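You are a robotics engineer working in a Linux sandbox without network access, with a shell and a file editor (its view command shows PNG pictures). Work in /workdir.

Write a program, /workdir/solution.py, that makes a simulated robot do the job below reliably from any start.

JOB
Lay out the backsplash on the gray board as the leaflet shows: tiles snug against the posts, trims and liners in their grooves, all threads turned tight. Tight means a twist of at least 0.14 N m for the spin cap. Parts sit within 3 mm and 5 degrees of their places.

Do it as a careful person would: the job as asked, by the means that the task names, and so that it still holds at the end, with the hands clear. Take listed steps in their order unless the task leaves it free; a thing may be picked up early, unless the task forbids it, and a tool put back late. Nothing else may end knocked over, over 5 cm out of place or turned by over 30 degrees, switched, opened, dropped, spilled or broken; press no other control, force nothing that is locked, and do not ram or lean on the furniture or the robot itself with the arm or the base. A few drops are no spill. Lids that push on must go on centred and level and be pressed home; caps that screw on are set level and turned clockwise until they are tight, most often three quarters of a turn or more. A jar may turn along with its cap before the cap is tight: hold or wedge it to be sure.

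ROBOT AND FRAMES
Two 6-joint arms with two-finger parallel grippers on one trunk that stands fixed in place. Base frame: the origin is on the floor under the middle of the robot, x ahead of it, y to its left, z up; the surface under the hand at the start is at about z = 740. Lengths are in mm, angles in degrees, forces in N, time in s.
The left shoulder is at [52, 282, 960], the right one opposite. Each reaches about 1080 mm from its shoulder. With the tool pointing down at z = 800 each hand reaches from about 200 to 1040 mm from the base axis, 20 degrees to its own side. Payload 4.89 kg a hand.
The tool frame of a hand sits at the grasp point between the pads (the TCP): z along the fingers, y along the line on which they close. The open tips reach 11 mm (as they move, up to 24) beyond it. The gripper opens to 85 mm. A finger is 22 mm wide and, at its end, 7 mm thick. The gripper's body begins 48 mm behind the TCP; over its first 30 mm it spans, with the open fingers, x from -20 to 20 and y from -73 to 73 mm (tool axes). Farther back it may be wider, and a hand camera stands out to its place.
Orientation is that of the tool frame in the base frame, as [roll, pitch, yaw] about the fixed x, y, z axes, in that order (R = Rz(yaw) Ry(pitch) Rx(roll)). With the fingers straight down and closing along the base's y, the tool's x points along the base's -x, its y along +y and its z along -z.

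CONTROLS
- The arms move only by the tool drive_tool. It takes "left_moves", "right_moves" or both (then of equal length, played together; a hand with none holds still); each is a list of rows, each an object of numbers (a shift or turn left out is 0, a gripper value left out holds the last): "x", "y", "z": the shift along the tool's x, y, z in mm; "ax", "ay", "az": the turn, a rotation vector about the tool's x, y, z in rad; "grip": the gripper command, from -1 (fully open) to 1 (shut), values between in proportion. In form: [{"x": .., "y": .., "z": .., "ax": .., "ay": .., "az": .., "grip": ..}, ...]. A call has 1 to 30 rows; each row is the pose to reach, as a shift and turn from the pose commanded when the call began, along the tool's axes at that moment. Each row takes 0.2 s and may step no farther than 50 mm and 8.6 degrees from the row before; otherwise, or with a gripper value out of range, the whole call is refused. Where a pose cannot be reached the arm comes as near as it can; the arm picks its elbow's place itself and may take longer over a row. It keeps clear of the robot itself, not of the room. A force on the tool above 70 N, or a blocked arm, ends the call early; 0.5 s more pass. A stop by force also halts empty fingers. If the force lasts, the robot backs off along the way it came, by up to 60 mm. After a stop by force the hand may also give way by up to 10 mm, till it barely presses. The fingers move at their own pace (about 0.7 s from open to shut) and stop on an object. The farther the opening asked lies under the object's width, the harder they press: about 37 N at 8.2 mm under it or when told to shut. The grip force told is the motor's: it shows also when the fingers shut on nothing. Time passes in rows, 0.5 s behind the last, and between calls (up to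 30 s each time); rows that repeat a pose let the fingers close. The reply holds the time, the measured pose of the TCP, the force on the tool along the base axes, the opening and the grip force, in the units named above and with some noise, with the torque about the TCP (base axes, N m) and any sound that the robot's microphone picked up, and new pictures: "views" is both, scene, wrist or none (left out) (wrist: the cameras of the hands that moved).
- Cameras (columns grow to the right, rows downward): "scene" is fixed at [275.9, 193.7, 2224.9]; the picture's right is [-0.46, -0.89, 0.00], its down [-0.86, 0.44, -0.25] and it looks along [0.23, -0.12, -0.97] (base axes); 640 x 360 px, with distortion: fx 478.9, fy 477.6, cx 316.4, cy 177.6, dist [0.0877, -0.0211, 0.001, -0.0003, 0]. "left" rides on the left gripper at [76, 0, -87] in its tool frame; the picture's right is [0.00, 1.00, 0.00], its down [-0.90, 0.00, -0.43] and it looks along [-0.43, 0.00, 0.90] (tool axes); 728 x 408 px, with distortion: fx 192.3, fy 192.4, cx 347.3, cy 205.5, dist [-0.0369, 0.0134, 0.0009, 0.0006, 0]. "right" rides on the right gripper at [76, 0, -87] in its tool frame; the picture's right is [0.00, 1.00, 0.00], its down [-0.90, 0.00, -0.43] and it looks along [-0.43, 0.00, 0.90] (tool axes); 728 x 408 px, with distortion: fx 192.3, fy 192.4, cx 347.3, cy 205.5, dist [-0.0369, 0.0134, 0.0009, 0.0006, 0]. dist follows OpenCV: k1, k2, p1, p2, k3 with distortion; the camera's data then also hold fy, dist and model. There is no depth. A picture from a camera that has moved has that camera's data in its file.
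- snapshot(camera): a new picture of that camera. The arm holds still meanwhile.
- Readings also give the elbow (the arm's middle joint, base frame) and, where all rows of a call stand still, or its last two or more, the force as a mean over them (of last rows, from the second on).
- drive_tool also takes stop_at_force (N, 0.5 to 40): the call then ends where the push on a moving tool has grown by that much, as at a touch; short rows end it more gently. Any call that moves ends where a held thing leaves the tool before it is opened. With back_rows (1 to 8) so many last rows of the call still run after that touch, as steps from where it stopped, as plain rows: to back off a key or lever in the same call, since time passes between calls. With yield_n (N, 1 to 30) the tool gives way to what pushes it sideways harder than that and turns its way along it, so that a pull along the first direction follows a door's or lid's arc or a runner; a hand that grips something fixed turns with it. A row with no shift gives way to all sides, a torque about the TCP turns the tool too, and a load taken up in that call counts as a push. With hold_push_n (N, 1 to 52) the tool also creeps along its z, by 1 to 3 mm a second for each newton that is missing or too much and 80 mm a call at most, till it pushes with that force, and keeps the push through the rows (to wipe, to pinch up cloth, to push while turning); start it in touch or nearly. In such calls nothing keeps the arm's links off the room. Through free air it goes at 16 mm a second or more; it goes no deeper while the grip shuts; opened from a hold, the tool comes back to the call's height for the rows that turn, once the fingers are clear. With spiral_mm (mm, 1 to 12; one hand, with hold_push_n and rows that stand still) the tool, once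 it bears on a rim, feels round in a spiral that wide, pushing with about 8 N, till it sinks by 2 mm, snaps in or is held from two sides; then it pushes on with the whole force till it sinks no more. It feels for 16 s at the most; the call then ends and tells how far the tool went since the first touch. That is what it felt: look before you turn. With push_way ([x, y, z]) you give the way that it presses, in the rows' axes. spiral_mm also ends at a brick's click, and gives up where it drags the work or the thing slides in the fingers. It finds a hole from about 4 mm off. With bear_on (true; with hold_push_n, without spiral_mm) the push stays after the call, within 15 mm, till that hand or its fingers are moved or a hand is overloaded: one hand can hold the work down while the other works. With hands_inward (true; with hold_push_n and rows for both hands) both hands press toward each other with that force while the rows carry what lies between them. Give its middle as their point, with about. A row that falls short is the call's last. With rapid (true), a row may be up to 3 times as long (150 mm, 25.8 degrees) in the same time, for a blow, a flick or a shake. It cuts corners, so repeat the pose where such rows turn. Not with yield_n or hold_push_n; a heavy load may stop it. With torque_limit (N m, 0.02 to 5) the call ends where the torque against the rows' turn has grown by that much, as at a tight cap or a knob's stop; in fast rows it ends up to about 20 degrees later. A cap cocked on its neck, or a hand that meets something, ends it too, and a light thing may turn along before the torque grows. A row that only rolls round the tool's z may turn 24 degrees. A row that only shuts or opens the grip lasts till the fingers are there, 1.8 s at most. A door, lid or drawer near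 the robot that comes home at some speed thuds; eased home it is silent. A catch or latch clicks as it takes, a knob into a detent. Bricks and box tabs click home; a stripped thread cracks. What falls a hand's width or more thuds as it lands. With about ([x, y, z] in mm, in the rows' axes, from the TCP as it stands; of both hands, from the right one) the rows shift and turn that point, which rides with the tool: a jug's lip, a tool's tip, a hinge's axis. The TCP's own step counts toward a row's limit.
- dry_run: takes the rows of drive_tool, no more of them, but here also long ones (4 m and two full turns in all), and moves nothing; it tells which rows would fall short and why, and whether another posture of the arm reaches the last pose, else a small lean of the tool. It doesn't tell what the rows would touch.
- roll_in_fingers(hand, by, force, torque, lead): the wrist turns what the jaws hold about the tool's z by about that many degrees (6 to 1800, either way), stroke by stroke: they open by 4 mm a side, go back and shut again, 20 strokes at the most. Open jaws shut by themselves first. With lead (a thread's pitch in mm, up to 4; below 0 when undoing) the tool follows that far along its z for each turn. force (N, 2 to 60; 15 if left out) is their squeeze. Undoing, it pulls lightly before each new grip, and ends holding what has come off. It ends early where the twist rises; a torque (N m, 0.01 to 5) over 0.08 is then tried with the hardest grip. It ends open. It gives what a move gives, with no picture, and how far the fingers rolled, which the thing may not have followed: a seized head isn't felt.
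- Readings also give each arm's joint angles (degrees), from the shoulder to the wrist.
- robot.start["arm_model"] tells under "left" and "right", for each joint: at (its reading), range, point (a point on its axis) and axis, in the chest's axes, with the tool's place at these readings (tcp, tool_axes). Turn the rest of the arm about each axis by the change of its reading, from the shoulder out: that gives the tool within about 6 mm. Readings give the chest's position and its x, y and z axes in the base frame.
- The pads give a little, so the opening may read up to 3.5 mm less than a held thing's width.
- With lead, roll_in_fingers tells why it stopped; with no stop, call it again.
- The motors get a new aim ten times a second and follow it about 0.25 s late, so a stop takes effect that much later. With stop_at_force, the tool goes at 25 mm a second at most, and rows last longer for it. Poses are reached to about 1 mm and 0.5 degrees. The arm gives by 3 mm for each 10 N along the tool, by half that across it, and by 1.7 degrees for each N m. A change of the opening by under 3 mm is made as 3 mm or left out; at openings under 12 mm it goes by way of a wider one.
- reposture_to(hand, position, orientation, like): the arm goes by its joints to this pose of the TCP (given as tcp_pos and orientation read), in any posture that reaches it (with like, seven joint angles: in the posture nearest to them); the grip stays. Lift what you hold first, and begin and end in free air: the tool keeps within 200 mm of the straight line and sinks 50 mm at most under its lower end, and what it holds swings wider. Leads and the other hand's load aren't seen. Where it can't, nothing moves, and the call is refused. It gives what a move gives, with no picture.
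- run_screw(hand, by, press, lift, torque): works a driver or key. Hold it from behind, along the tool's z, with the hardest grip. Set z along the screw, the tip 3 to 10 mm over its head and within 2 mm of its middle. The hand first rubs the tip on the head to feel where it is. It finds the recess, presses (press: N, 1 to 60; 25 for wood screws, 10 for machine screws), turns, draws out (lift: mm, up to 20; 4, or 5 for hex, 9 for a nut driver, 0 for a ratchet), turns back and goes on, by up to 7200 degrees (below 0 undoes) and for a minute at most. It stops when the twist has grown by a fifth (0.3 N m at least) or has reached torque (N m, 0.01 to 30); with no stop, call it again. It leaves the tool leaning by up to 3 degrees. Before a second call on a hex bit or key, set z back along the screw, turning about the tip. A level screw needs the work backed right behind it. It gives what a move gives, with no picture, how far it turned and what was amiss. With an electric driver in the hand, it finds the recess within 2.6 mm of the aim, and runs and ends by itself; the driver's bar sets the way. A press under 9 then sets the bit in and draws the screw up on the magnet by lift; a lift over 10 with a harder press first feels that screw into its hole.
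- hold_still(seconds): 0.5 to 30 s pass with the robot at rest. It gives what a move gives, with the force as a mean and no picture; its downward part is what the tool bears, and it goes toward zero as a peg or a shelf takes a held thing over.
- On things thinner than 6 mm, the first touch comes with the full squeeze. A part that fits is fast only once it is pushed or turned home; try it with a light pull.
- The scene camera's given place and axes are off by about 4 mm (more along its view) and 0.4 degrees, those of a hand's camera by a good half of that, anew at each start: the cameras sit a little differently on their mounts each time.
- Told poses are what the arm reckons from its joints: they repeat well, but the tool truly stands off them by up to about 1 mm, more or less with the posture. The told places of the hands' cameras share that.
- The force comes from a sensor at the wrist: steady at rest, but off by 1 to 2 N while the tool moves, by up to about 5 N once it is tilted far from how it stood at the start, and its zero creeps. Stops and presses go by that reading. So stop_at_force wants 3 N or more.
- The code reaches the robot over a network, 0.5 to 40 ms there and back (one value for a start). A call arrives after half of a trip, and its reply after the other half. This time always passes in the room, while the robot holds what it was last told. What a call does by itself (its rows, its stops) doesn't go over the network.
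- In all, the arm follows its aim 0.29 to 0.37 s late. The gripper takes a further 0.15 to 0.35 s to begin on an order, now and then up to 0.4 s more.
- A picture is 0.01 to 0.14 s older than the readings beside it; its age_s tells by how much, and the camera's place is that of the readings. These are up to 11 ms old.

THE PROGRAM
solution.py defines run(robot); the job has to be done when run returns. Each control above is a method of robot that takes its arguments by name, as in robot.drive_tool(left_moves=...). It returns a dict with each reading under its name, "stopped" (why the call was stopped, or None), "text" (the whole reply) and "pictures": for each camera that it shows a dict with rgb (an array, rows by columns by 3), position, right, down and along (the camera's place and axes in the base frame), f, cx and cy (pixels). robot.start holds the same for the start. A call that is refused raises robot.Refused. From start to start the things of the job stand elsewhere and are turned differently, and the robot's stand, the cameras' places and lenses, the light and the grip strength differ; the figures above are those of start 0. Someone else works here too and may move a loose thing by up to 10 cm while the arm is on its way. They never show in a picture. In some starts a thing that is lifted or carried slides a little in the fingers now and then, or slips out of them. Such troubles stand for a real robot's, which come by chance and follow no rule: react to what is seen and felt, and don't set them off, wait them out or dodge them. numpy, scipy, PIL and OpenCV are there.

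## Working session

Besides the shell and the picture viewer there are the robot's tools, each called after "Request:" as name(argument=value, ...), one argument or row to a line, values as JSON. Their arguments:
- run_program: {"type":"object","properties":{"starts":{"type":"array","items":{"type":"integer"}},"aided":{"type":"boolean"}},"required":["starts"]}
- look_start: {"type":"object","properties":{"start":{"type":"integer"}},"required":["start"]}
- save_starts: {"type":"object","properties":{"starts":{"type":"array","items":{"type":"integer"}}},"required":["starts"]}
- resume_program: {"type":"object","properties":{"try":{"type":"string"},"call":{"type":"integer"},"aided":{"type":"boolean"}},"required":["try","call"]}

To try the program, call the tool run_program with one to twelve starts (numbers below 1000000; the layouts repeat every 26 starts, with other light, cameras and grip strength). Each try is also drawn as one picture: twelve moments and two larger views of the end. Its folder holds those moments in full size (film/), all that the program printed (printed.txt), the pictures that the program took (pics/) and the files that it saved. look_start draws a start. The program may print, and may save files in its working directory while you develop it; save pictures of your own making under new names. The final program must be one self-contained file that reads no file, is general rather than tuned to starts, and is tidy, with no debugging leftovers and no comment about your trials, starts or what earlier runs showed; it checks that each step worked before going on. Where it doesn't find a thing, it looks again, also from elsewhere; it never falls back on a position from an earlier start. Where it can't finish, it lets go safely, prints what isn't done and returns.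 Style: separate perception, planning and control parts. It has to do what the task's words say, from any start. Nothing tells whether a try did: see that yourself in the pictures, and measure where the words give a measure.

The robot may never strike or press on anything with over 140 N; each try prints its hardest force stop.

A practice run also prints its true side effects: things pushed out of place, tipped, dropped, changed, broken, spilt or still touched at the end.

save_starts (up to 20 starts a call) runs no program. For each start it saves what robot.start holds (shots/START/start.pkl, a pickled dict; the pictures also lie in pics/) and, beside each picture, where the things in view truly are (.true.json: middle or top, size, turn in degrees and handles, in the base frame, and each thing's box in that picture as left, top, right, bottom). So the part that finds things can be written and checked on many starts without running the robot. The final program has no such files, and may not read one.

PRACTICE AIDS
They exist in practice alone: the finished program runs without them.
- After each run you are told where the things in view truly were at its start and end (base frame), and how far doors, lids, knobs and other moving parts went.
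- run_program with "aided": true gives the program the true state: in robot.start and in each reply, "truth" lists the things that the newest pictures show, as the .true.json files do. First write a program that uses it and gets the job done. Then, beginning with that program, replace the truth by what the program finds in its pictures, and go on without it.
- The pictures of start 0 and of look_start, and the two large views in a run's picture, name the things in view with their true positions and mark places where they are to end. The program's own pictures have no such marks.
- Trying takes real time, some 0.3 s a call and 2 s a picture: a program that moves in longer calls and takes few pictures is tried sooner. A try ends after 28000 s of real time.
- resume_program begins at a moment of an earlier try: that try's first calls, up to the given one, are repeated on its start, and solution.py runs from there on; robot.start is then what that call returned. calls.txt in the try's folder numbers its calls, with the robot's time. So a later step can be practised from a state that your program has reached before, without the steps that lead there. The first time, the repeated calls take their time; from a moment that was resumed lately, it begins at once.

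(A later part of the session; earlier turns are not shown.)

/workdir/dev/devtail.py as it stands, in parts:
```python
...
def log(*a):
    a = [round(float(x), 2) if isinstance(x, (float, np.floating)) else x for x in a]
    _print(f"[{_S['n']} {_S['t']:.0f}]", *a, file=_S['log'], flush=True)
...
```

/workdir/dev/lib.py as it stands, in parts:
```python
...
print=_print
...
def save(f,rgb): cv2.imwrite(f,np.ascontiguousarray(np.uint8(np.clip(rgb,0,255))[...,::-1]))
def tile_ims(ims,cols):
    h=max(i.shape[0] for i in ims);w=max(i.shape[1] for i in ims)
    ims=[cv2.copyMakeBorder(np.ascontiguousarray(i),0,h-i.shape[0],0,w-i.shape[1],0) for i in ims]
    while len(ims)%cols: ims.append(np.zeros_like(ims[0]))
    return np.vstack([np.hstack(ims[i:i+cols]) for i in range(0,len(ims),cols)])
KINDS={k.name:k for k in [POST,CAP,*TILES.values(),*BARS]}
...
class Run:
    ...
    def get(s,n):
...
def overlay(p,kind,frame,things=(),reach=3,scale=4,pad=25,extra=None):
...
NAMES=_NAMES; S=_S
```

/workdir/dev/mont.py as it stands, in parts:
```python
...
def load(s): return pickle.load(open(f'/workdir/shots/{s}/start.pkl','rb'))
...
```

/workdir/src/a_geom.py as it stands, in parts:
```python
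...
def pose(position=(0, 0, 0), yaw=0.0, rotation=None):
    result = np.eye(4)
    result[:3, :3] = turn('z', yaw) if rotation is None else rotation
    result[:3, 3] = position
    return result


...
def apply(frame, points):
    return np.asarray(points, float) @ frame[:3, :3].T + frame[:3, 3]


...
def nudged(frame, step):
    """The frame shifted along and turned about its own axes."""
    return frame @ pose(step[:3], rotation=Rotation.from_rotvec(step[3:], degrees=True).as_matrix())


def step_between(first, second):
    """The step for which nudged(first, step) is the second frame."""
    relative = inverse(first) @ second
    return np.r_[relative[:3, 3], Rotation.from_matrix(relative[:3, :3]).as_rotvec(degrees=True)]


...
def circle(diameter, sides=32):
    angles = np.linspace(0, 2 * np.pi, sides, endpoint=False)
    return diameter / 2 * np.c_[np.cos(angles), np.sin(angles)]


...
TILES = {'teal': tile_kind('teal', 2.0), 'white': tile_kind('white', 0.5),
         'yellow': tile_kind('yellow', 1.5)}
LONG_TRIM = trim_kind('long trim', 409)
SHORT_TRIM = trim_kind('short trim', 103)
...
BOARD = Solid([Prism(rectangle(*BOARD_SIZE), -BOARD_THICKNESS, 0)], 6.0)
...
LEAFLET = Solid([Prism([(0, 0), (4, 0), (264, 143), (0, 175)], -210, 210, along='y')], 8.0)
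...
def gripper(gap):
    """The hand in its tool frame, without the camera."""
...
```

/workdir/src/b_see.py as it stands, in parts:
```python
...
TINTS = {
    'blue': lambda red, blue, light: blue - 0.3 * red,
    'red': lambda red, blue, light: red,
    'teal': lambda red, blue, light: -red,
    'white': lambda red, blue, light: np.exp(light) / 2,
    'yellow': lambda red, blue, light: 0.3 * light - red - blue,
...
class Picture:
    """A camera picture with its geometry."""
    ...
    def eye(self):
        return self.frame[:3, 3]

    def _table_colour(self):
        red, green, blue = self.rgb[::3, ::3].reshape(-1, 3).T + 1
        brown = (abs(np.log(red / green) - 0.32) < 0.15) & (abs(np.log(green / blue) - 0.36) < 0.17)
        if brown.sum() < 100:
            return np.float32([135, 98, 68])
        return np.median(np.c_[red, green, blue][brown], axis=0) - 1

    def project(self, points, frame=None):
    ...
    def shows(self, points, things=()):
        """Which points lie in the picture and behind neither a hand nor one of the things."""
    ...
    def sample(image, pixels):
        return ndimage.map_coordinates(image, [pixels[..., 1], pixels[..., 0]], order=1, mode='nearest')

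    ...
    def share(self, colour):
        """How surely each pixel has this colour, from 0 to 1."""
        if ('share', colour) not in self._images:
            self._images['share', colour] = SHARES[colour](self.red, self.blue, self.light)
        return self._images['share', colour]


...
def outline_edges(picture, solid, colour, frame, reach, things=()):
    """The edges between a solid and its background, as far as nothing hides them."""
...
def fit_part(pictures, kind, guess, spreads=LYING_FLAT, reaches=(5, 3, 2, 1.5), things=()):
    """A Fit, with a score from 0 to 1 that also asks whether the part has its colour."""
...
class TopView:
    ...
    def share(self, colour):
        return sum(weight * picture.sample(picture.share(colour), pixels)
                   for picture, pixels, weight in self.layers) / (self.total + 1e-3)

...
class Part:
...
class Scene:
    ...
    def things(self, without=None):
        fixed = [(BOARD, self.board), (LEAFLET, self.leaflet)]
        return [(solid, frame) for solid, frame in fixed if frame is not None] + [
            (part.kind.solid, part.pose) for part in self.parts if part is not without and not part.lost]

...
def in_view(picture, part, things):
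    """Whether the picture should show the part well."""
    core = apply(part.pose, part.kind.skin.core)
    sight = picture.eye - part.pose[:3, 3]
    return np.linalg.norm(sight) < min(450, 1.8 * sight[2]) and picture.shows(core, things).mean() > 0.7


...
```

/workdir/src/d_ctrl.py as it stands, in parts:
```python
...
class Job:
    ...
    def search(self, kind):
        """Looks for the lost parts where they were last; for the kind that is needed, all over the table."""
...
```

View /workdir/tmp/a.png

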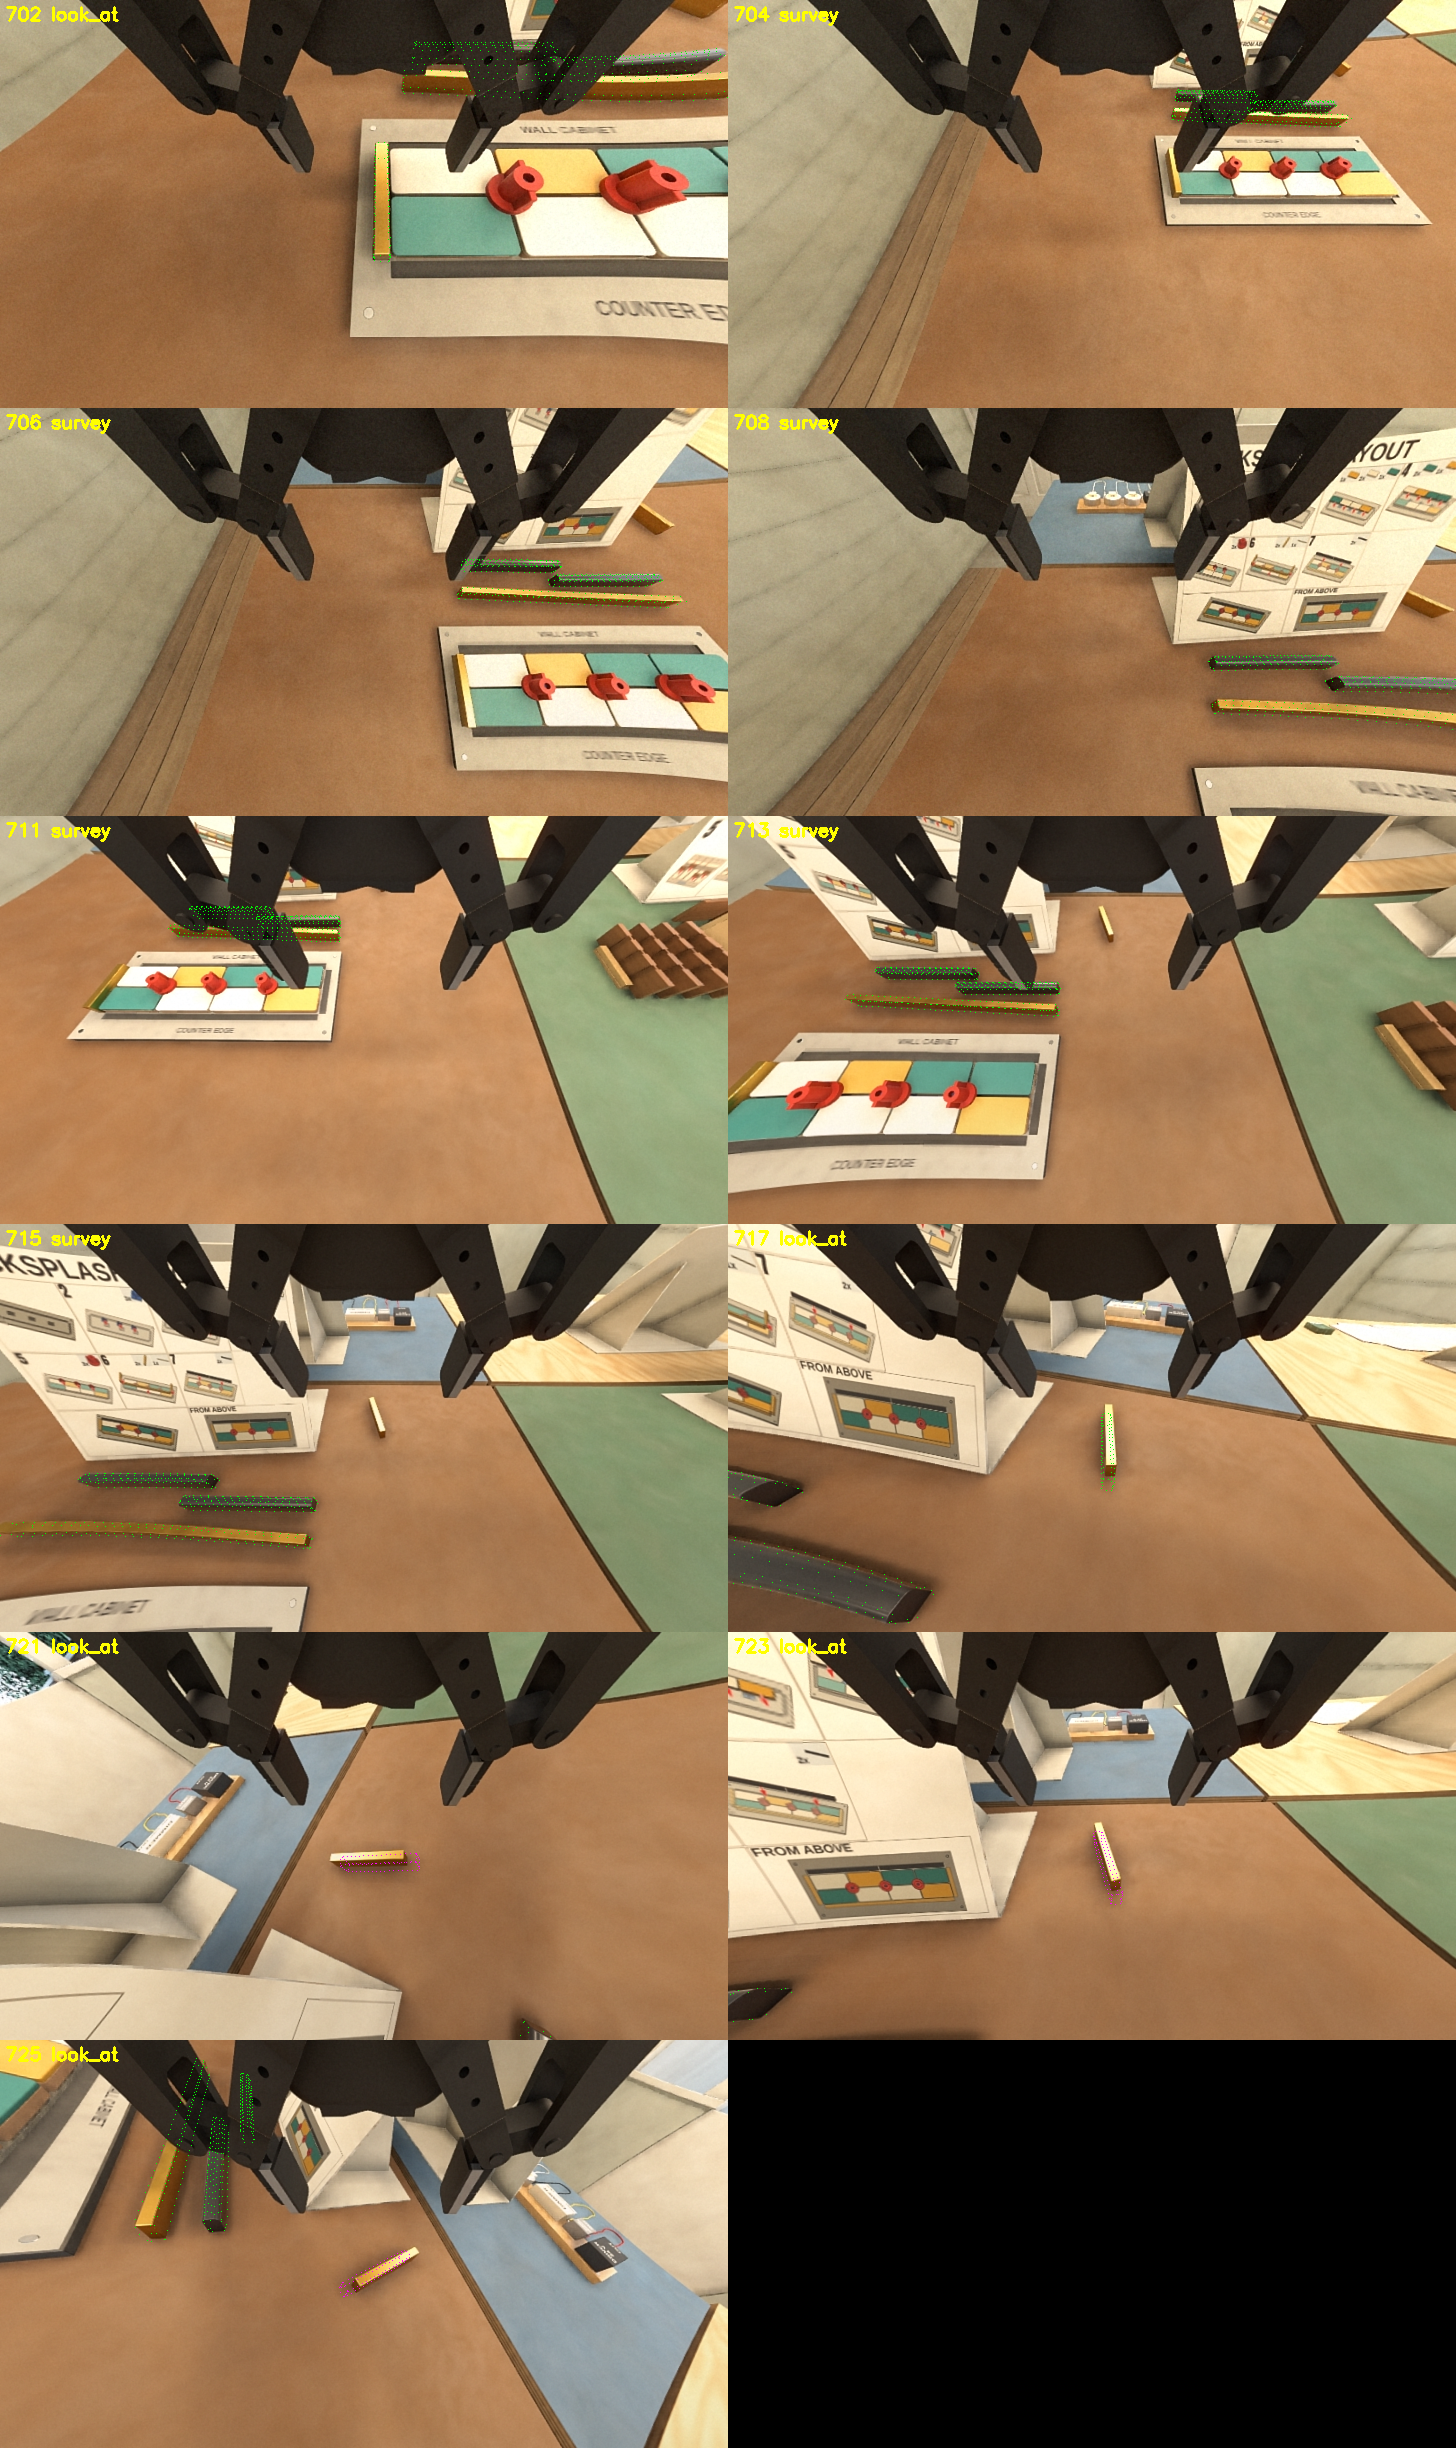

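```bash
cd /workdir/dev; cat > t22.py <<'E'
from t17 import *
import os; os.chdir('/workdir')
r=Run('020_start43')
T=pose((1073,-326,740),15)
ims=[]
for n in (706,708,713,715,717,721,723,725):
    p,sc=r.get(n)
    pts=apply(T,np.array([(x,0,24) for x in (-40,-20,0,20,40)]))
    px=p.project(pts)
    print(n,'table',p._table_colour(),'rgb',np.array([p.sample(p.rgb[...,k],px) for k in range(3)]).T.round().astype(int).tolist(),'red',p.sample(p.red,px),'blue',p.sample(p.blue,px),'light',p.sample(p.light,px))
    ims.append(overlay(p,SHORT_TRIM,T,scale=4,pad=15))
save('tmp/a.png',tile_ims(ims,4))
E
python3 t22.py
```

```text
706 table [156. 111.  71.] rgb [[244, 199, 120], [250, 205, 122], [236, 183, 99], [252, 201, 116], [254, 233, 190]] red [-0.13 -0.13 -0.08 -0.1  -0.24] blue [-0.07 -0.08 -0.17 -0.11  0.21] light [0.55 0.58 0.47 0.56 0.71]
708 table [144. 101.  64.] rgb [[237, 192, 123], [238, 196, 123], [237, 192, 118], [255, 241, 201], [253, 242, 203]] red [-0.13 -0.14 -0.13 -0.28 -0.29] blue [-0.01 -0.03 -0.05  0.24  0.25] light [0.61 0.62 0.6  0.82 0.83]
713 table [173. 124.  82.] rgb [[255, 253, 188], [255, 250, 173], [255, 248, 169], [255, 246, 157], [255, 236, 143]] red [-0.31 -0.3  -0.29 -0.28 -0.24] blue [ 0.1   0.03  0.01 -0.05 -0.09] light [0.68 0.67 0.66 0.65 0.61]
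715 table [163. 115.  75.] rgb [[255, 247, 212], [255, 248, 212], [255, 248, 208], [255, 249, 194], [255, 248, 184]] red [-0.3 -0.3 -0.3 -0.3 -0.3] blue [0.25 0.24 0.22 0.15 0.1 ] light [0.73 0.73 0.73 0.74 0.73]
717 table [155. 109.  72.] rgb [[254, 249, 206], [255, 252, 214], [254, 251, 206], [255, 253, 186], [255, 245, 159]] red [-0.31 -0.32 -0.32 -0.32 -0.29] blue [ 0.19  0.22  0.19  0.08 -0.03] light [0.79 0.8  0.79 0.8  0.77]
721 table [164. 118.  79.] rgb [[241, 189, 83], [246, 219, 126], [248, 240, 172], [247, 241, 206], [248, 241, 210]] red [-0.08 -0.2  -0.28 -0.29 -0.28] blue [-0.4  -0.16  0.05  0.22  0.24] light [0.45 0.59 0.68 0.68 0.68]
723 table [159. 113.  74.] rgb [[254, 253, 193], [255, 254, 216], [255, 254, 217], [254, 253, 210], [255, 253, 188]] red [-0.32 -0.32 -0.32 -0.32 -0.32] blue [0.13 0.23 0.24 0.21 0.1 ] light [0.77 0.77 0.77 0.77 0.77]
725 table [167. 119.  79.] rgb [[223, 159, 58], [251, 195, 87], [251, 220, 121], [252, 239, 161], [253, 248, 184]] red [ 0.   -0.08 -0.19 -0.27 -0.3 ] blue [-0.56 -0.38 -0.19 -0.    0.09] light [0.27 0.47 0.58 0.67 0.7 ]
```

View /workdir/tmp/a.png

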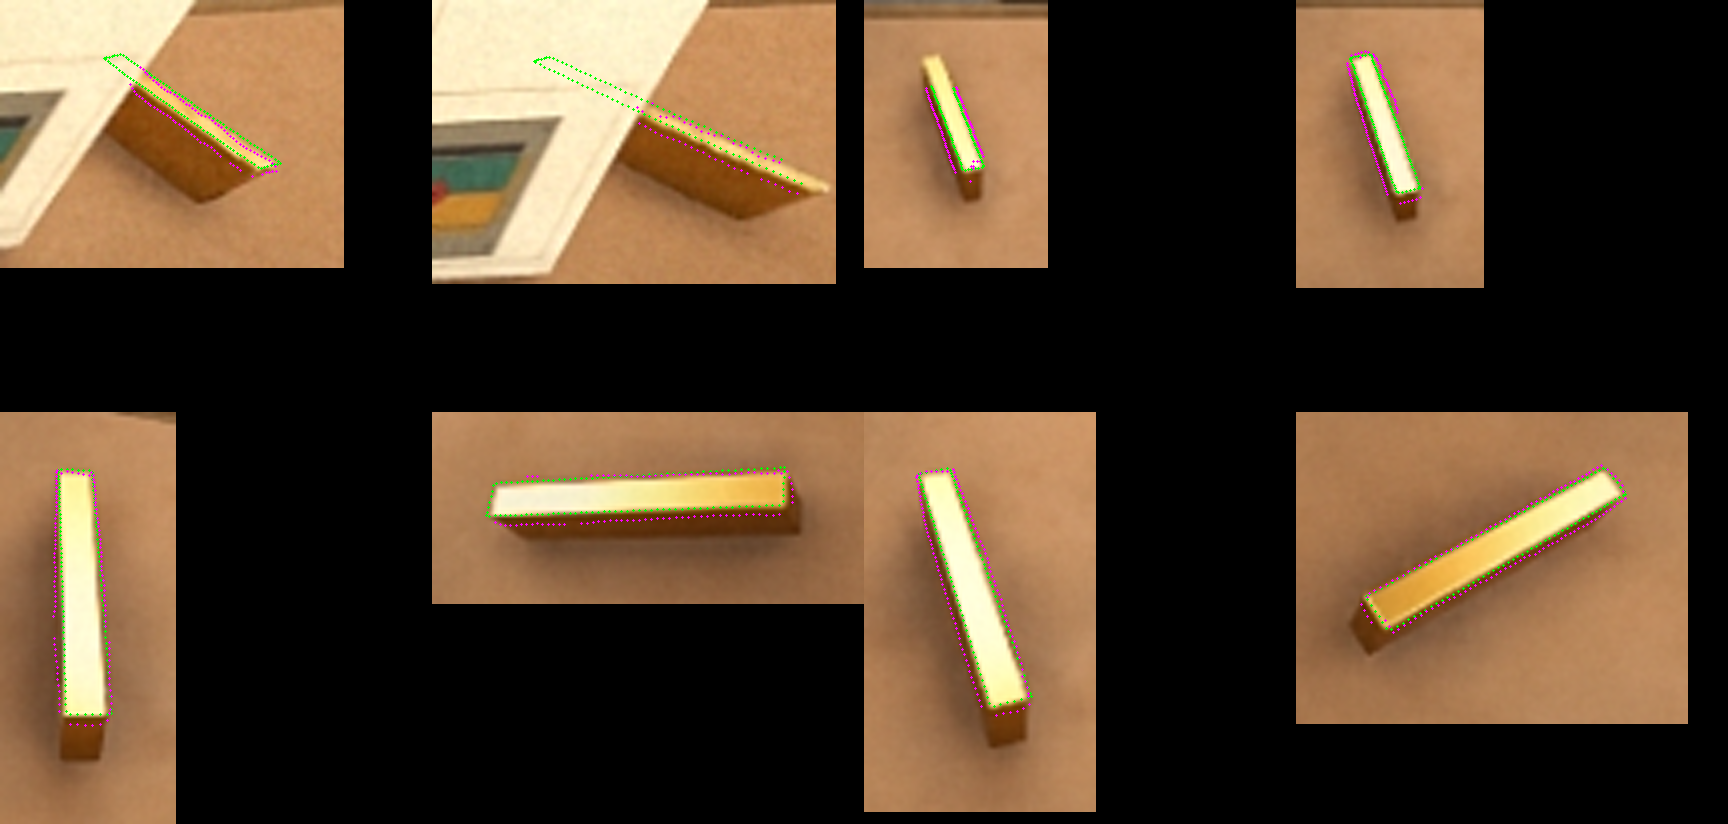

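```bash
cd /workdir; du -sh runs/020_start43/record.pkl; df -h . | tail -1; cd dev; cat > t23.py <<'E'
from t17 import *
import os; os.chdir('/workdir')
cases=[]
for d in sorted(glob.glob('runs/020_*'))+sorted(glob.glob('runs/019_*'))[::2]:
    r=Run('/workdir/'+d); k=0
    for n in sorted(r.looks):
        l=r.looks[n]
        if l['leaflet'] is None or l['held'] is not None and any(q[4] for q in l['parts']): continue
        tr=[t for t in r.rec[n][2].get('truth',[]) if NAMES.get(t['name']) in (SHORT_TRIM,LONG_TRIM) and t['tilt']<2]
        if not tr: continue
        cand=[]
        for t in tr:
            kind=NAMES[t['name']]; T=pose(np.array(t['centre'])-[0,0,12],t['yaw'])
            s=l['frame'][:3,3]-T[:3,3]
            if np.linalg.norm(s)<min(300,1.4*s[2]): cand.append((kind,T))
        if not cand: continue
        p,sc=r.get(n)
        for kind,T in cand:
            me=min([q for q in sc.parts if q.kind is kind],key=lambda q:np.linalg.norm(q.pose[:3,3]-T[:3,3]),default=None)
            if me is None: continue
            th=sc.things(me)
            if in_view(p,Part(kind,T),th):
                cases.append((d[5:],n,kind.name,T,[(q.kind.name,q.pose) for q in sc.parts if q is not me and not q.lost],sc.board,sc.leaflet,r.rec[n][2]['pictures'][l['hand']],l))
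    print(d,len(cases),flush=True)
pickle.dump(cases[::3],open('tmp/brass.pkl','wb'))
E
time python3 t23.py | tail -1; ls -la ../tmp/brass.pkl
```

```text
96M	runs/020_start43/record.pkl
/dev/vda        252G  8.1G   74G  10% /
runs/019_start34 578
-rw-r--r-- 1 agent agent 74953792 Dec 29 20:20 ../tmp/brass.pkl
real	0m13.002s
user	0m11.705s
sys	0m1.176s
```

```bash
cd /workdir/dev; cat > t24.py <<'E'
from t17 import *
import lib,os; os.chdir('/workdir')
cases=pickle.load(open('tmp/brass.pkl','rb'))
r=Run('020_start43')
for n in (715,717,721,723,725):
    l=r.looks[n]; cases.append(('glare',n,'short trim',pose((1073,-326,740),15),[],l['board'],l['leaflet'],r.rec[n][2]['pictures'][l['hand']],l))
del r
old=TINTS['brass']
var={'old':old}
for k in (0.65,0.55,0.45): var[k]=lambda red,blue,light,k=k: np.exp(light)*(1-k*np.exp(blue))/1.3
rng=np.random.default_rng(0); res={k:[] for k in var}; tags=[]
for run,n,kn,T,parts,board,leaf,d,l in cases:
    p=Picture(dict(d,rgb=cv2.imdecode(d['rgb'],1)),np.eye(4),np.zeros(6),[(gripper(g),t) for g,t in l['hands']]); p.frame=l['frame']
    th=[(BOARD,board),(LEAFLET,leaf)]+[(KINDS[k].solid,f) for k,f in parts]; kind=KINDS[kn]
    g=nudged(T,np.r_[rng.normal(0,1.5,2),0,0,0,rng.normal(0,0.3)])
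    tags.append('glare' if run=='glare' else 'table' if T[2,3]<742 else 'groove' if T[2,3]<751 else 'landing')
    for k,f in var.items():
        TINTS['brass']=f; p._images.clear()
        fit=fit_part([p],kind,g,things=th); e=step_between(T,fit.pose)
        res[k].append((fit.support,fit.fill,e[0],e[1],e[5]))
tags=np.array(tags)
for t in ('table','landing','groove','glare'):
    for k in var:
        a=np.array(res[k])[tags==t]
        print(t,k,len(a),'support',np.percentile(a[:,0],[0,5,50]),'fill',np.percentile(a[:,1],[0,5,50]),'|ex|',np.percentile(abs(a[:,2]),[50,95,100]),'|ey|',np.percentile(abs(a[:,3]),[50,95,100]),'yaw',np.percentile(abs(a[:,4]),[50,95,100]))
E
time python3 t24.py
```

```text
table old 77 support [0.48 0.55 0.96] fill [0.1  0.36 1.  ] |ex| [0.92 2.42 3.36] |ey| [0.9  2.97 4.  ] yaw [0.29 0.91 1.16]
table 0.65 77 support [0.68 0.77 0.99] fill [0.04 0.37 1.  ] |ex| [0.7  1.73 2.51] |ey| [0.79 1.97 4.45] yaw [0.24 0.73 1.02]
table 0.55 77 support [0.92 0.95 0.99] fill [0.03 0.37 1.  ] |ex| [0.75 1.72 2.5 ] |ey| [0.76 1.97 4.47] yaw [0.26 0.7  0.96]
table 0.45 77 support [0.89 0.94 0.99] fill [0.03 0.37 1.  ] |ex| [0.76 1.71 2.48] |ey| [0.76 1.97 4.48] yaw [0.26 0.7  1.04]
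landing old 32 support [0.91 0.91 1.  ] fill [0.99 1.   1.  ] |ex| [0.72 1.8  2.43] |ey| [0.48 1.08 1.5 ] yaw [0.19 0.51 0.54]
landing 0.65 32 support [0.82 0.9  1.  ] fill [0.99 1.   1.  ] |ex| [0.61 1.27 1.46] |ey| [0.5  1.1  1.52] yaw [0.19 0.47 0.68]
landing 0.55 32 support [0.62 0.89 0.99] fill [0.99 0.99 1.  ] |ex| [0.59 1.23 1.39] |ey| [0.44 1.14 1.54] yaw [0.2  0.44 0.47]
landing 0.45 32 support [0.57 0.83 0.96] fill [0.94 0.98 1.  ] |ex| [0.49 1.33 1.78] |ey| [0.38 1.07 1.55] yaw [0.22 0.51 0.85]
groove old 84 support [0.05 0.87 0.95] fill [0.5  0.99 1.  ] |ex| [0.64 1.82 4.71] |ey| [0.6  2.29 5.3 ] yaw [0.12 0.41 0.89]
groove 0.65 84 support [0.16 0.87 0.99] fill [0.83 1.   1.  ] |ex| [0.69 2.13 5.07] |ey| [0.5  1.86 2.29] yaw [0.12 0.42 2.73]
groove 0.55 84 support [0.2  0.78 0.97] fill [0.99 1.   1.  ] |ex| [0.67 2.22 5.15] |ey| [0.52 1.74 2.38] yaw [0.13 0.43 0.66]
groove 0.45 84 support [0.04 0.63 0.95] fill [0.5 1.  1. ] |ex| [0.66 2.22 5.18] |ey| [0.55 1.86 5.  ] yaw [0.13 0.48 0.72]
glare old 5 support [0.4  0.42 0.6 ] fill [0.18 0.2  0.26] |ex| [2.26 3.02 3.08] |ey| [2.74 3.88 4.16] yaw [0.46 0.76 0.76]
glare 0.65 5 support [0.46 0.5  0.72] fill [0.02 0.04 0.28] |ex| [0.9  1.12 1.13] |ey| [0.68 1.24 1.33] yaw [0.38 1.46 1.67]
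glare 0.55 5 support [0.96 0.97 1.  ] fill [0.02 0.03 0.28] |ex| [1.13 1.23 1.26] |ey| [0.52 0.78 0.81] yaw [0.33 0.61 0.64]
glare 0.45 5 support [0.99 0.99 1.  ] fill [0.02 0.03 0.28] |ex| [1.15 1.2  1.21] |ey| [0.52 0.8  0.82] yaw [0.32 0.6  0.64]
real	0m38.714s
user	0m38.706s
sys	0m0.186s
```

```bash
cd /workdir/dev; cat > t25.py <<'E'
from t17 import *
import lib,os; os.chdir('/workdir')
cases=pickle.load(open('tmp/brass.pkl','rb'))
TINTS['brass']=lambda red,blue,light: np.exp(light)*(1-0.58*np.exp(blue))/1.3
rng=np.random.default_rng(0); ims=[]; B=[]
for run,n,kn,T,parts,board,leaf,d,l in cases:
    p=Picture(dict(d,rgb=cv2.imdecode(d['rgb'],1)),np.eye(4),np.zeros(6),[(gripper(g),t) for g,t in l['hands']]); p.frame=l['frame']
    th=[(BOARD,board),(LEAFLET,leaf)]+[(KINDS[k].solid,f) for k,f in parts]; kind=KINDS[kn]
    g=nudged(T,np.r_[rng.normal(0,1.5,2),0,0,0,rng.normal(0,0.3)])
    fit=fit_part([p],kind,g,things=th)
    bp=apply(board,np.array([(x,y,0) for x in (-98,98) for y in range(-220,221,20)])); bp=bp[p.shows(bp,th[1:])]
    if len(bp)>5: B.append([np.median(p.sample(i,p.project(bp))) for i in (p.red,p.blue,p.light)])
    if fit.fill<0.8 or fit.support<0.7:
        c=apply(fit.pose,kind.skin.core); px=p.project(c[p.shows(c,th)]); bad=p.sample(p.share('brass'),px)<0.7
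        print(run,n,kn,T[2,3],round(fit.support,2),round(fit.fill,2),[np.percentile(p.sample(i,px[bad]),[10,50,90]) for i in (p.red,p.blue,p.light,p.rgb[...,1])] if bad.any() else '')
        im=overlay(p,kind,fit.pose,th,scale=2,pad=15); f=min(1,480/im.shape[1],300/im.shape[0]); ims.append(cv2.resize(im,None,fx=f,fy=f))
print('board',np.percentile(B,[5,50,95],axis=0))
save('tmp/a.png',tile_ims(ims,4))
E
time python3 t25.py
```

```text
020_start40 294 short trim 740.0 0.98 0.42 [array([-0.3 , -0.29, -0.23]), array([0.02, 0.13, 0.14]), array([0.8 , 0.84, 0.85]), array([191.56, 201.35, 203.36])]
020_start41 995 short trim 749.0 0.15 0.83 [array([-0.25, -0.25, -0.24]), array([0.2 , 0.22, 0.24]), array([0.32, 0.35, 0.4 ]), array([127.74, 133.25, 139.74])]
020_start43 721 short trim 740.0 0.92 0.5 [array([-0.28, -0.27, -0.23]), array([0.15, 0.17, 0.23]), array([0.62, 0.68, 0.69]), array([227.61, 240.83, 243.07])]
020_start43 773 short trim 740.0 0.99 0.05 [array([-0.33, -0.32, -0.27]), array([0.11, 0.2 , 0.24]), array([0.69, 0.76, 0.77]), array([237.15, 252.85, 254.89])]
020_start43 1126 long trim 751.0 0.64 1.0 
020_start43 1152 short trim 740.0 1.0 0.15 [array([-0.31, -0.29, -0.26]), array([0.06, 0.16, 0.23]), array([0.72, 0.77, 0.77]), array([226.5 , 237.47, 238.15])]
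020_start43 1182 short trim 740.0 1.0 0.03 [array([-0.33, -0.33, -0.29]), array([0.11, 0.21, 0.24]), array([0.71, 0.76, 0.77]), array([240.35, 253.78, 255.  ])]
020_start43 1204 short trim 740.0 0.89 0.5 [array([-0.3 , -0.3 , -0.27]), array([0.17, 0.2 , 0.23]), array([0.62, 0.66, 0.67]), array([243.56, 254.21, 254.93])]
020_start43 1224 short trim 740.0 0.97 0.13 [array([-0.33, -0.33, -0.31]), array([0.09, 0.21, 0.29]), array([0.69, 0.71, 0.71]), array([250.31, 254.9 , 255.  ])]
board [[-0.26  0.19  0.35]
 [-0.24  0.22  0.48]
 [-0.22  0.25  0.67]]
real	0m12.299s
user	0m12.213s
sys	0m0.192s
```

View /workdir/tmp/a.png

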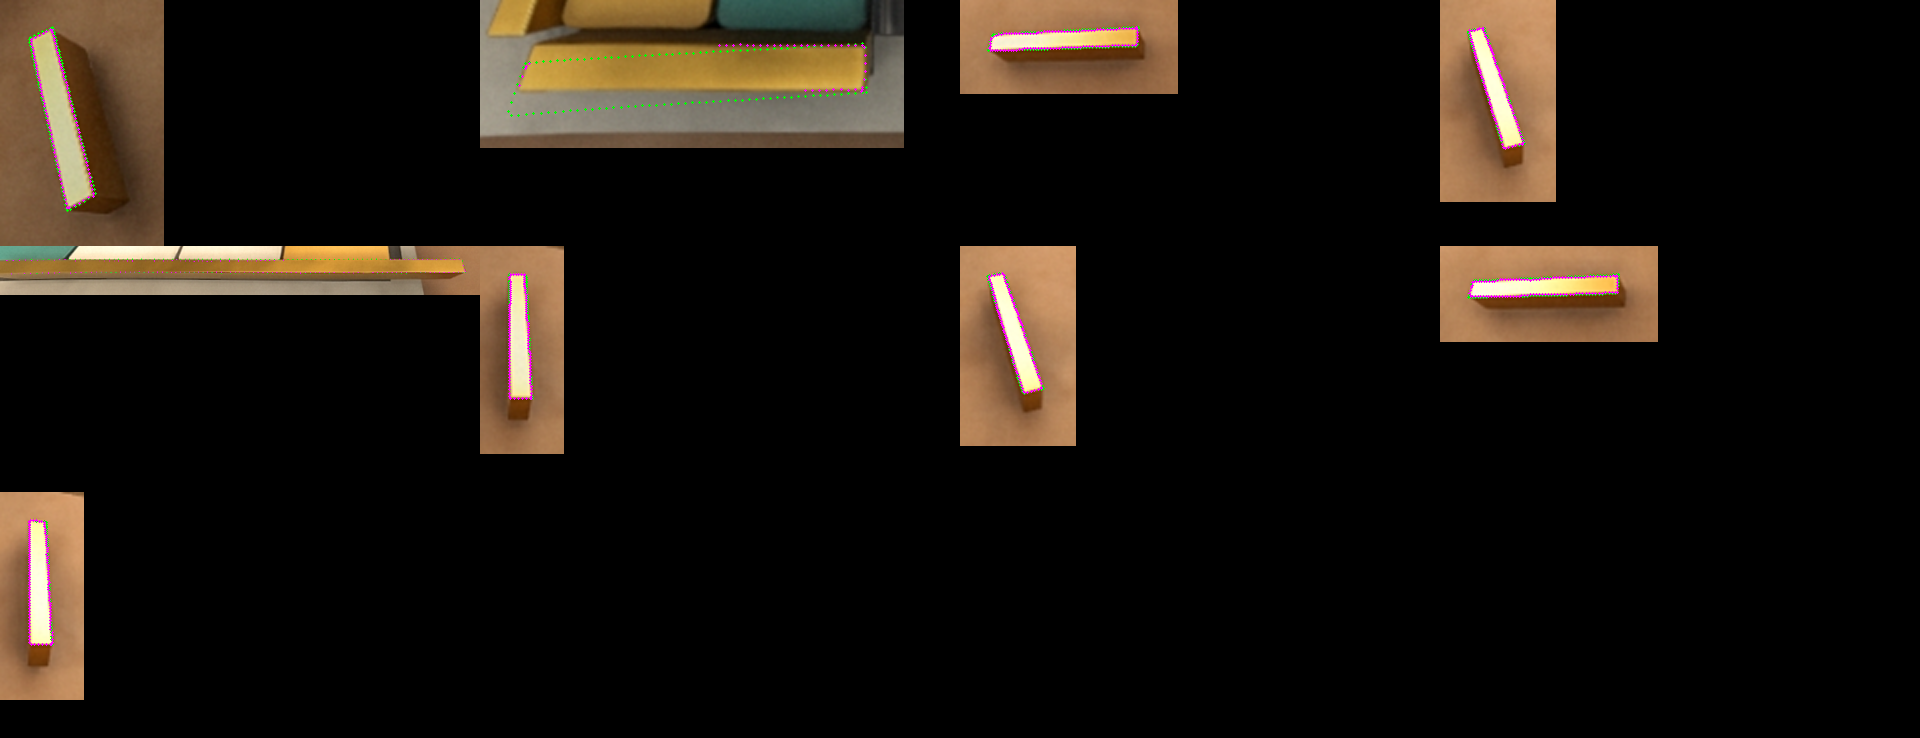

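```bash
cd /workdir; python3 - <<'E'
import glob,re,collections
for d in sorted(glob.glob('runs/020_*')+glob.glob('runs/019_*')+glob.glob('runs/018_*')):
    if d.endswith(('020_start43','020_start45')): continue
    cur=''
    for l in open(d+'/log.txt'):
        w=l.split()
        if w[2]=='==': cur=' '.join(w[3:])
        if w[2] in('confirm','inspect') and float(w[3])<0.62: print(d[5:],cur,'|',l.strip()[:90])
        if w[2]=='audit':
            s=float(re.search(r' (\d\.\d+) \[',l).group(1))
            if s<0.55 and d!='runs/019_start35': print(d[5:],l.strip()[:120])
E
```

```text
018_start13 [1006 1560] audit front tile 4 (yellow) 0.54 [-1.82  0.02  0.28  1.89  0.31 -1.61] T[-0.1  0.1 -0.1] y0.9 t0
018_start14 right liner | [801 1320] confirm 0.53 [0.74 0.37 0.1 ]
018_start14 right liner | [840 1370] confirm 0.51 [-0.02  0.28  0.14]
018_start14 [861 1395] audit front tile 4 (yellow) 0.48 [ 1.02  0.42 -0.42 -0.17 -0.07  0.1 ] T[ 1.1  1.8 -0.2] y-0.5 t0
018_start15 right liner | [873 1400] confirm 0.58 [-1.24 -0.34 -0.5 ]
018_start15 [927 1469] audit front tile 4 (yellow) 0.49 [-1.34  0.79  0.68  1.27  0.53 -0.44] T[-1.2  1.7 -0.2] y0.1 t0
018_start15 [927 1469] audit back tile 4 (teal) 0.45 [-0.01  0.57  1.29  0.08  0.06 -0.61] T[ 1.3 -0.4 -1.1] y-0.1 t0
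018_start17 middle post | [91 154] confirm 0.0 [0. 0. 0.]
018_start17 [953 1563] audit front tile 4 (yellow) 0.48 [ 1.91 -0.97 -0.21  1.27 -0.68  0.13] T[ 0.7 -0.7 -0.5] y-0.1 t0
018_start17 [953 1563] audit right liner 0.54 [ 0.54  2.65  0.74 -0.39  0.41  1.51] T[ 1.6 -0.9 -0.5] y0.2 t0
018_start18 front tile 4 (yellow) | [268 403] confirm 0.0 [ 2.76  2.   -0.84]
018_start18 [877 1369] audit front tile 4 (yellow) 0.41 [1.54 0.09 0.42 1.02 0.53 0.22] T[-1.6  0.3 -0.3] y-0.1 t0
018_start20 left post | [48 95] confirm 0.0 [0. 0. 0.]
018_start20 [860 1326] audit back tile 4 (teal) 0.51 [-0.12  1.34  0.12 -0.74  0.56  0.7 ] T[ 2.4  1.4 -0.1] y-0.2 t0
018_start21 [899 1451] audit front tile 4 (yellow) 0.51 [0.17 0.71 0.61 0.94 0.97 0.44] T[-0.3 -0.2 -0.1] y1.2 t0
018_start21 [899 1451] audit back tile 4 (teal) 0.32 [-0.39 -0.01 -0.04 -1.1   0.13 -0.19] T[ 0.2 -0.3  0.2] y-0.0 t0
018_start21 [910 1477] audit right liner 0.53 [ 0.15  3.01  0.09 -0.5   0.18  1.99] T[ 0.9 -0.9  0.3] y-0.1 t0
018_start22 left post | [48 98] confirm 0.0 [0. 0. 0.]
018_start23 left post | [48 98] confirm 0.0 [0. 0. 0.]
018_start23 [851 1392] audit back tile 4 (teal) 0.2 [-0.88  1.1  -0.27 -0.28  0.21 -1.07] T[ 1.3 -0.8  0.1] y0.1 t0
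019_start26 [860 1342] audit front tile 4 (yellow) 0.48 [-0.26  0.6   0.92  0.89  1.24 -0.21] T[ 1.1 -0.5 -0.2] y1.0 t0
019_start27 front tile 4 (yellow) | [278 443] confirm 0.0 [0. 0. 0.]
019_start27 [858 1415] audit front tile 4 (yellow) 0.51 [ 0.7  -0.06 -0.57  0.36 -0.59 -1.29] T[-0.  -0.5  0.4] y1.1 t0
019_start27 [858 1415] audit back tile 3 (teal) 0.45 [ 0.27 -0.41 -0.04  0.1   0.23 -0.37] T[ 0.7 -0.   0.2] y-1.1 t0
019_start27 [858 1415] audit back tile 4 (teal) 0.36 [-0.48 -0.22 -0.34 -1.38 -0.16 -0.84] T[ 0.4 -0.   0.6] y0.1 t0
019_start28 right post | [153 255] confirm 0.0 [0. 0. 0.]
019_start30 [920 1518] audit front tile 4 (yellow) 0.38 [ 0.36  0.73  0.74  0.87  0.83 -1.65] T[ 0.5 -0.4 -0.3] y0.9 t0
019_start30 [924 1524] audit back tile 4 (teal) 0.44 [-0.53  1.04  0.73 -0.29  0.26  0.03] T[ 2.3 -0.8 -0.4] y-0.9 t0
019_start31 [914 1414] audit front tile 4 (yellow) 0.54 [ 2.62 -1.08 -0.74  0.11  0.22 -0.07] T[-0.9  0.   0.6] y0.5 t0
019_start32 left liner | [783 1324] confirm 0.49 [0.06 0.11 0.05]
019_start32 [868 1445] audit back tile 3 (teal) 0.25 [ 0.06 -0.61 -0.08 -0.89  0.14  0.83] T[ 1.1  1.3 -0. ] y0.0 t0
019_start32 [872 1452] audit back tile 4 (teal) 0.15 [-1.05  0.42  0.61 -0.41  0.53  0.02] T[ 1.8  1.8 -0.5] y0.2 t0
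019_start32 [879 1468] audit right liner 0.5 [ 3.04  4.65 -0.3  -0.26 -0.18  0.48] T[ 1.6  0.  -0.2] y0.0 t0
019_start33 middle post | [110 183] confirm 0.0 [0. 0. 0.]
019_start35 back tile 2 (yellow) | [342 510] confirm 0.0 [0. 0. 0.]
020_start29 back tile 4 (teal) | [434 632] confirm 0.0 [0. 0. 0.]
020_start29 left liner | [841 1292] inspect 0.6 [ 1.05  0.55 -0.15  0.1  -0.2  -0.  ] T[1.2 1.2 0.3] y0.1 t0
020_start29 [887 1352] audit back tile 3 (teal) 0.53 [ 0.62 -0.29  0.09 -0.99  0.52  0.07] T[2.  0.8 0.4] y0.3 t0
020_start29 [887 1352] audit back tile 4 (teal) 0.5 [-0.76  0.69  0.14 -0.09  0.25  0.09] T[2.8 0.1 0.1] y-0.6 t0
020_start36 [895 1419] audit front tile 4 (yellow) 0.52 [ 0.71  0.2  -0.04 -0.01 -0.08 -1.34] T[ 0.9  0.3 -0. ] y0.8 t0
020_start36 [895 1419] audit back tile 4 (teal) 0.52 [-0.8  -0.35  0.36 -0.16  0.49 -0.77] T[1.  0.8 0.2] y0.1 t0
020_start37 left liner | [819 1343] confirm 0.53 [ 0.01  0.67 -0.26]
020_start37 [908 1467] audit front tile 4 (yellow) 0.52 [ 0.23  0.18  0.1  -0.06  0.24 -0.11] T[-1.4  0.1  0.2] y0.9 t0
020_start38 right liner | [822 1356] confirm 0.0 [0. 0. 0.]
020_start39 left post | [50 98] confirm 0.0 [0. 0. 0.]
020_start39 [940 1434] audit front tile 4 (yellow) 0.49 [-1.22  0.47  0.09 -0.03  0.17 -0.05] T[-0.8 -0.1 -0.6] y0.1 t0
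020_start40 left spin cap | [435 666] confirm 0.0 [0. 0. 0.]
020_start40 right liner | [802 1302] confirm 0.53 [-0.03  0.16  0.07]
020_start40 [856 1370] audit front tile 4 (yellow) 0.5 [-0.09  2.01  0.93  1.01  0.76 -1.07] T[ 0.1 -0.5 -0.6] y0.1 t0
020_start40 [860 1377] audit back tile 4 (teal) 0.38 [-1.23  0.24  0.1  -0.05  0.16 -0.56] T[ 0.1 -0.3 -0.1] y0.1 t0
020_start41 left post | [49 103] confirm 0.0 [0. 0. 0.]
020_start41 [999 1618] audit back tile 4 (teal) 0.37 [-2.43  0.44 -0.25 -0.78 -0.16 -0.95] T[ 0.1 -0.7  0.2] y-0.8 t0
020_start42 [863 1384] audit front tile 4 (yellow) 0.48 [-0.21  0.41  0.19 -0.12  0.24 -0.45] T[-0.2  1.5 -0.4] y1.2 t0
020_start44 [897 1370] audit back tile 3 (teal) 0.51 [-0.   -0.59  0.09 -0.46 -0.15  0.37] T[ 0.3 -0.9  0.1] y0.1 t0
020_start44 [897 1370] audit back tile 4 (teal) 0.41 [-0.99  0.6   0.07 -0.4   0.2   0.09] T[-0.1 -0.7  0.2] y-1.0 t0
```

```bash
cd /workdir; cat dev/t19.py; python3 dev/t19.py 020_start45 748 753 | cut -c1-260; cat dev/ed.py
```

```text
from lib import *
R=Run(sys.argv[1])
for k in range(int(sys.argv[2]),int(sys.argv[3])+1):
    name,kw,r=R.rec[k]
    h=kw.get('camera') or ('left' if 'left_moves' in kw else 'right')
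    if name=='snapshot': print(k,name); continue
    rows=kw.get(h+'_moves',[])
    print(k,name,h,len(rows),'grip' ,rows and rows[0].get('grip'),{a:b for a,b in kw.items() if 'moves' not in a},r[h+'_tcp_pos'],r[h+'_orientation'],'gap',r[h+'_finger_gap'],r[h+'_wrist_force'],r['stopped'],r['time_s'])
748 drive_tool left 2 grip None {} [825.9, 88.1, 805.9] [179.9, -0.2, 82.7] gap 34.4 [-0.1, -0.2, 0.9] None 1272.9
749 drive_tool left 8 grip None {'stop_at_force': 5} [826.2, 87.9, 768.4] [179.9, -0.2, 82.7] gap 34.4 [0.0, -0.3, 0.9] None 1275.2
750 drive_tool left 1 grip 1.0 {} [826.2, 87.9, 768.4] [179.9, -0.2, 82.7] gap 12.1 [-0.3, -0.3, 1.5] None 1276.8
751 drive_tool left 3 grip None {} [826.1, 88.1, 804.4] [179.9, -0.2, 82.7] gap 0.0 [-0.1, -0.7, 0.7] stopped in row 3 (left hand): the held thing left the tool; the commanded pose is now the measured one 1278.0
752 drive_tool left 2 grip None {} [826.1, 88.1, 850.1] [179.9, -0.2, 82.7] gap 0.0 [0.1, -0.1, 0.6] None 1279.1
753 drive_tool left 2 grip None {} [826.1, 87.9, 849.9] [179.9, -0.2, 82.7] gap 0.0 [0.2, -0.1, 0.6] None 1280.2
def sub(f, a, b):
    f='/workdir/src/'+{'a':'a_geom','b':'b_see','c':'c_plan','d':'d_ctrl'}[f]+'.py'
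    s=open(f).read(); assert s.count(a)==1,(f,a,s.count(a))
    open(f,'w').write(s.replace(a,b))
def span(f, a, b, new):
    f='/workdir/src/'+{'a':'a_geom','b':'b_see','c':'c_plan','d':'d_ctrl'}[f]+'.py'
    s=open(f).read(); assert s.count(a)==1,(f,a,s.count(a))
    i=s.index(a); j=s.index(b,i+1) if b else len(s)
    open(f,'w').write(s[:i]+new+s[j:])
```

```bash
cd /workdir/dev; cat > t26.py <<'E'
from t17 import *
import lib,os; os.chdir('/workdir')
ims=[]
for run,top in (('020_start44',897),('020_start40',856)):
    r=Run(run); ns=[n for n in sorted(r.looks) if n<=top][-2:]
    for n in ns:
        p,sc=r.get(n); im=np.uint8(p.rgb).copy(); print(n,p.caller,r.looks[n]['hand'],p.eye)
        im=cv2.resize(im,None,fx=1.3,fy=1.3)
        for q in sc.parts:
            if q.kind in TILES.values():
                e=outline_edges(p,q.kind.skin,q.kind.colour,q.pose,2,sc.things(q))
                for m,f,st in zip(p.project(apply(q.pose,e.points)),e.pixels,e.strength):
                    cv2.circle(im,tuple(np.int32((m+.5)*1.3).tolist()),1,(0,255,0) if st>0.5 and np.linalg.norm(m-f)<1.2 else (255,0,255),-1)
        ims.append(np.ascontiguousarray(im[::-1,::-1]))
save('tmp/a.png',tile_ims(ims,2))
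E
python3 t26.py
```

```text
895 ['look_at', 'audit'] left [602.53 202.03 969.17]
897 ['look_at', 'audit'] left [602.09 -18.04 969.17]
854 ['look_at', 'audit'] right [602.79  53.09 965.76]
856 ['look_at', 'audit'] right [ 605.92 -168.67  966.96]
```

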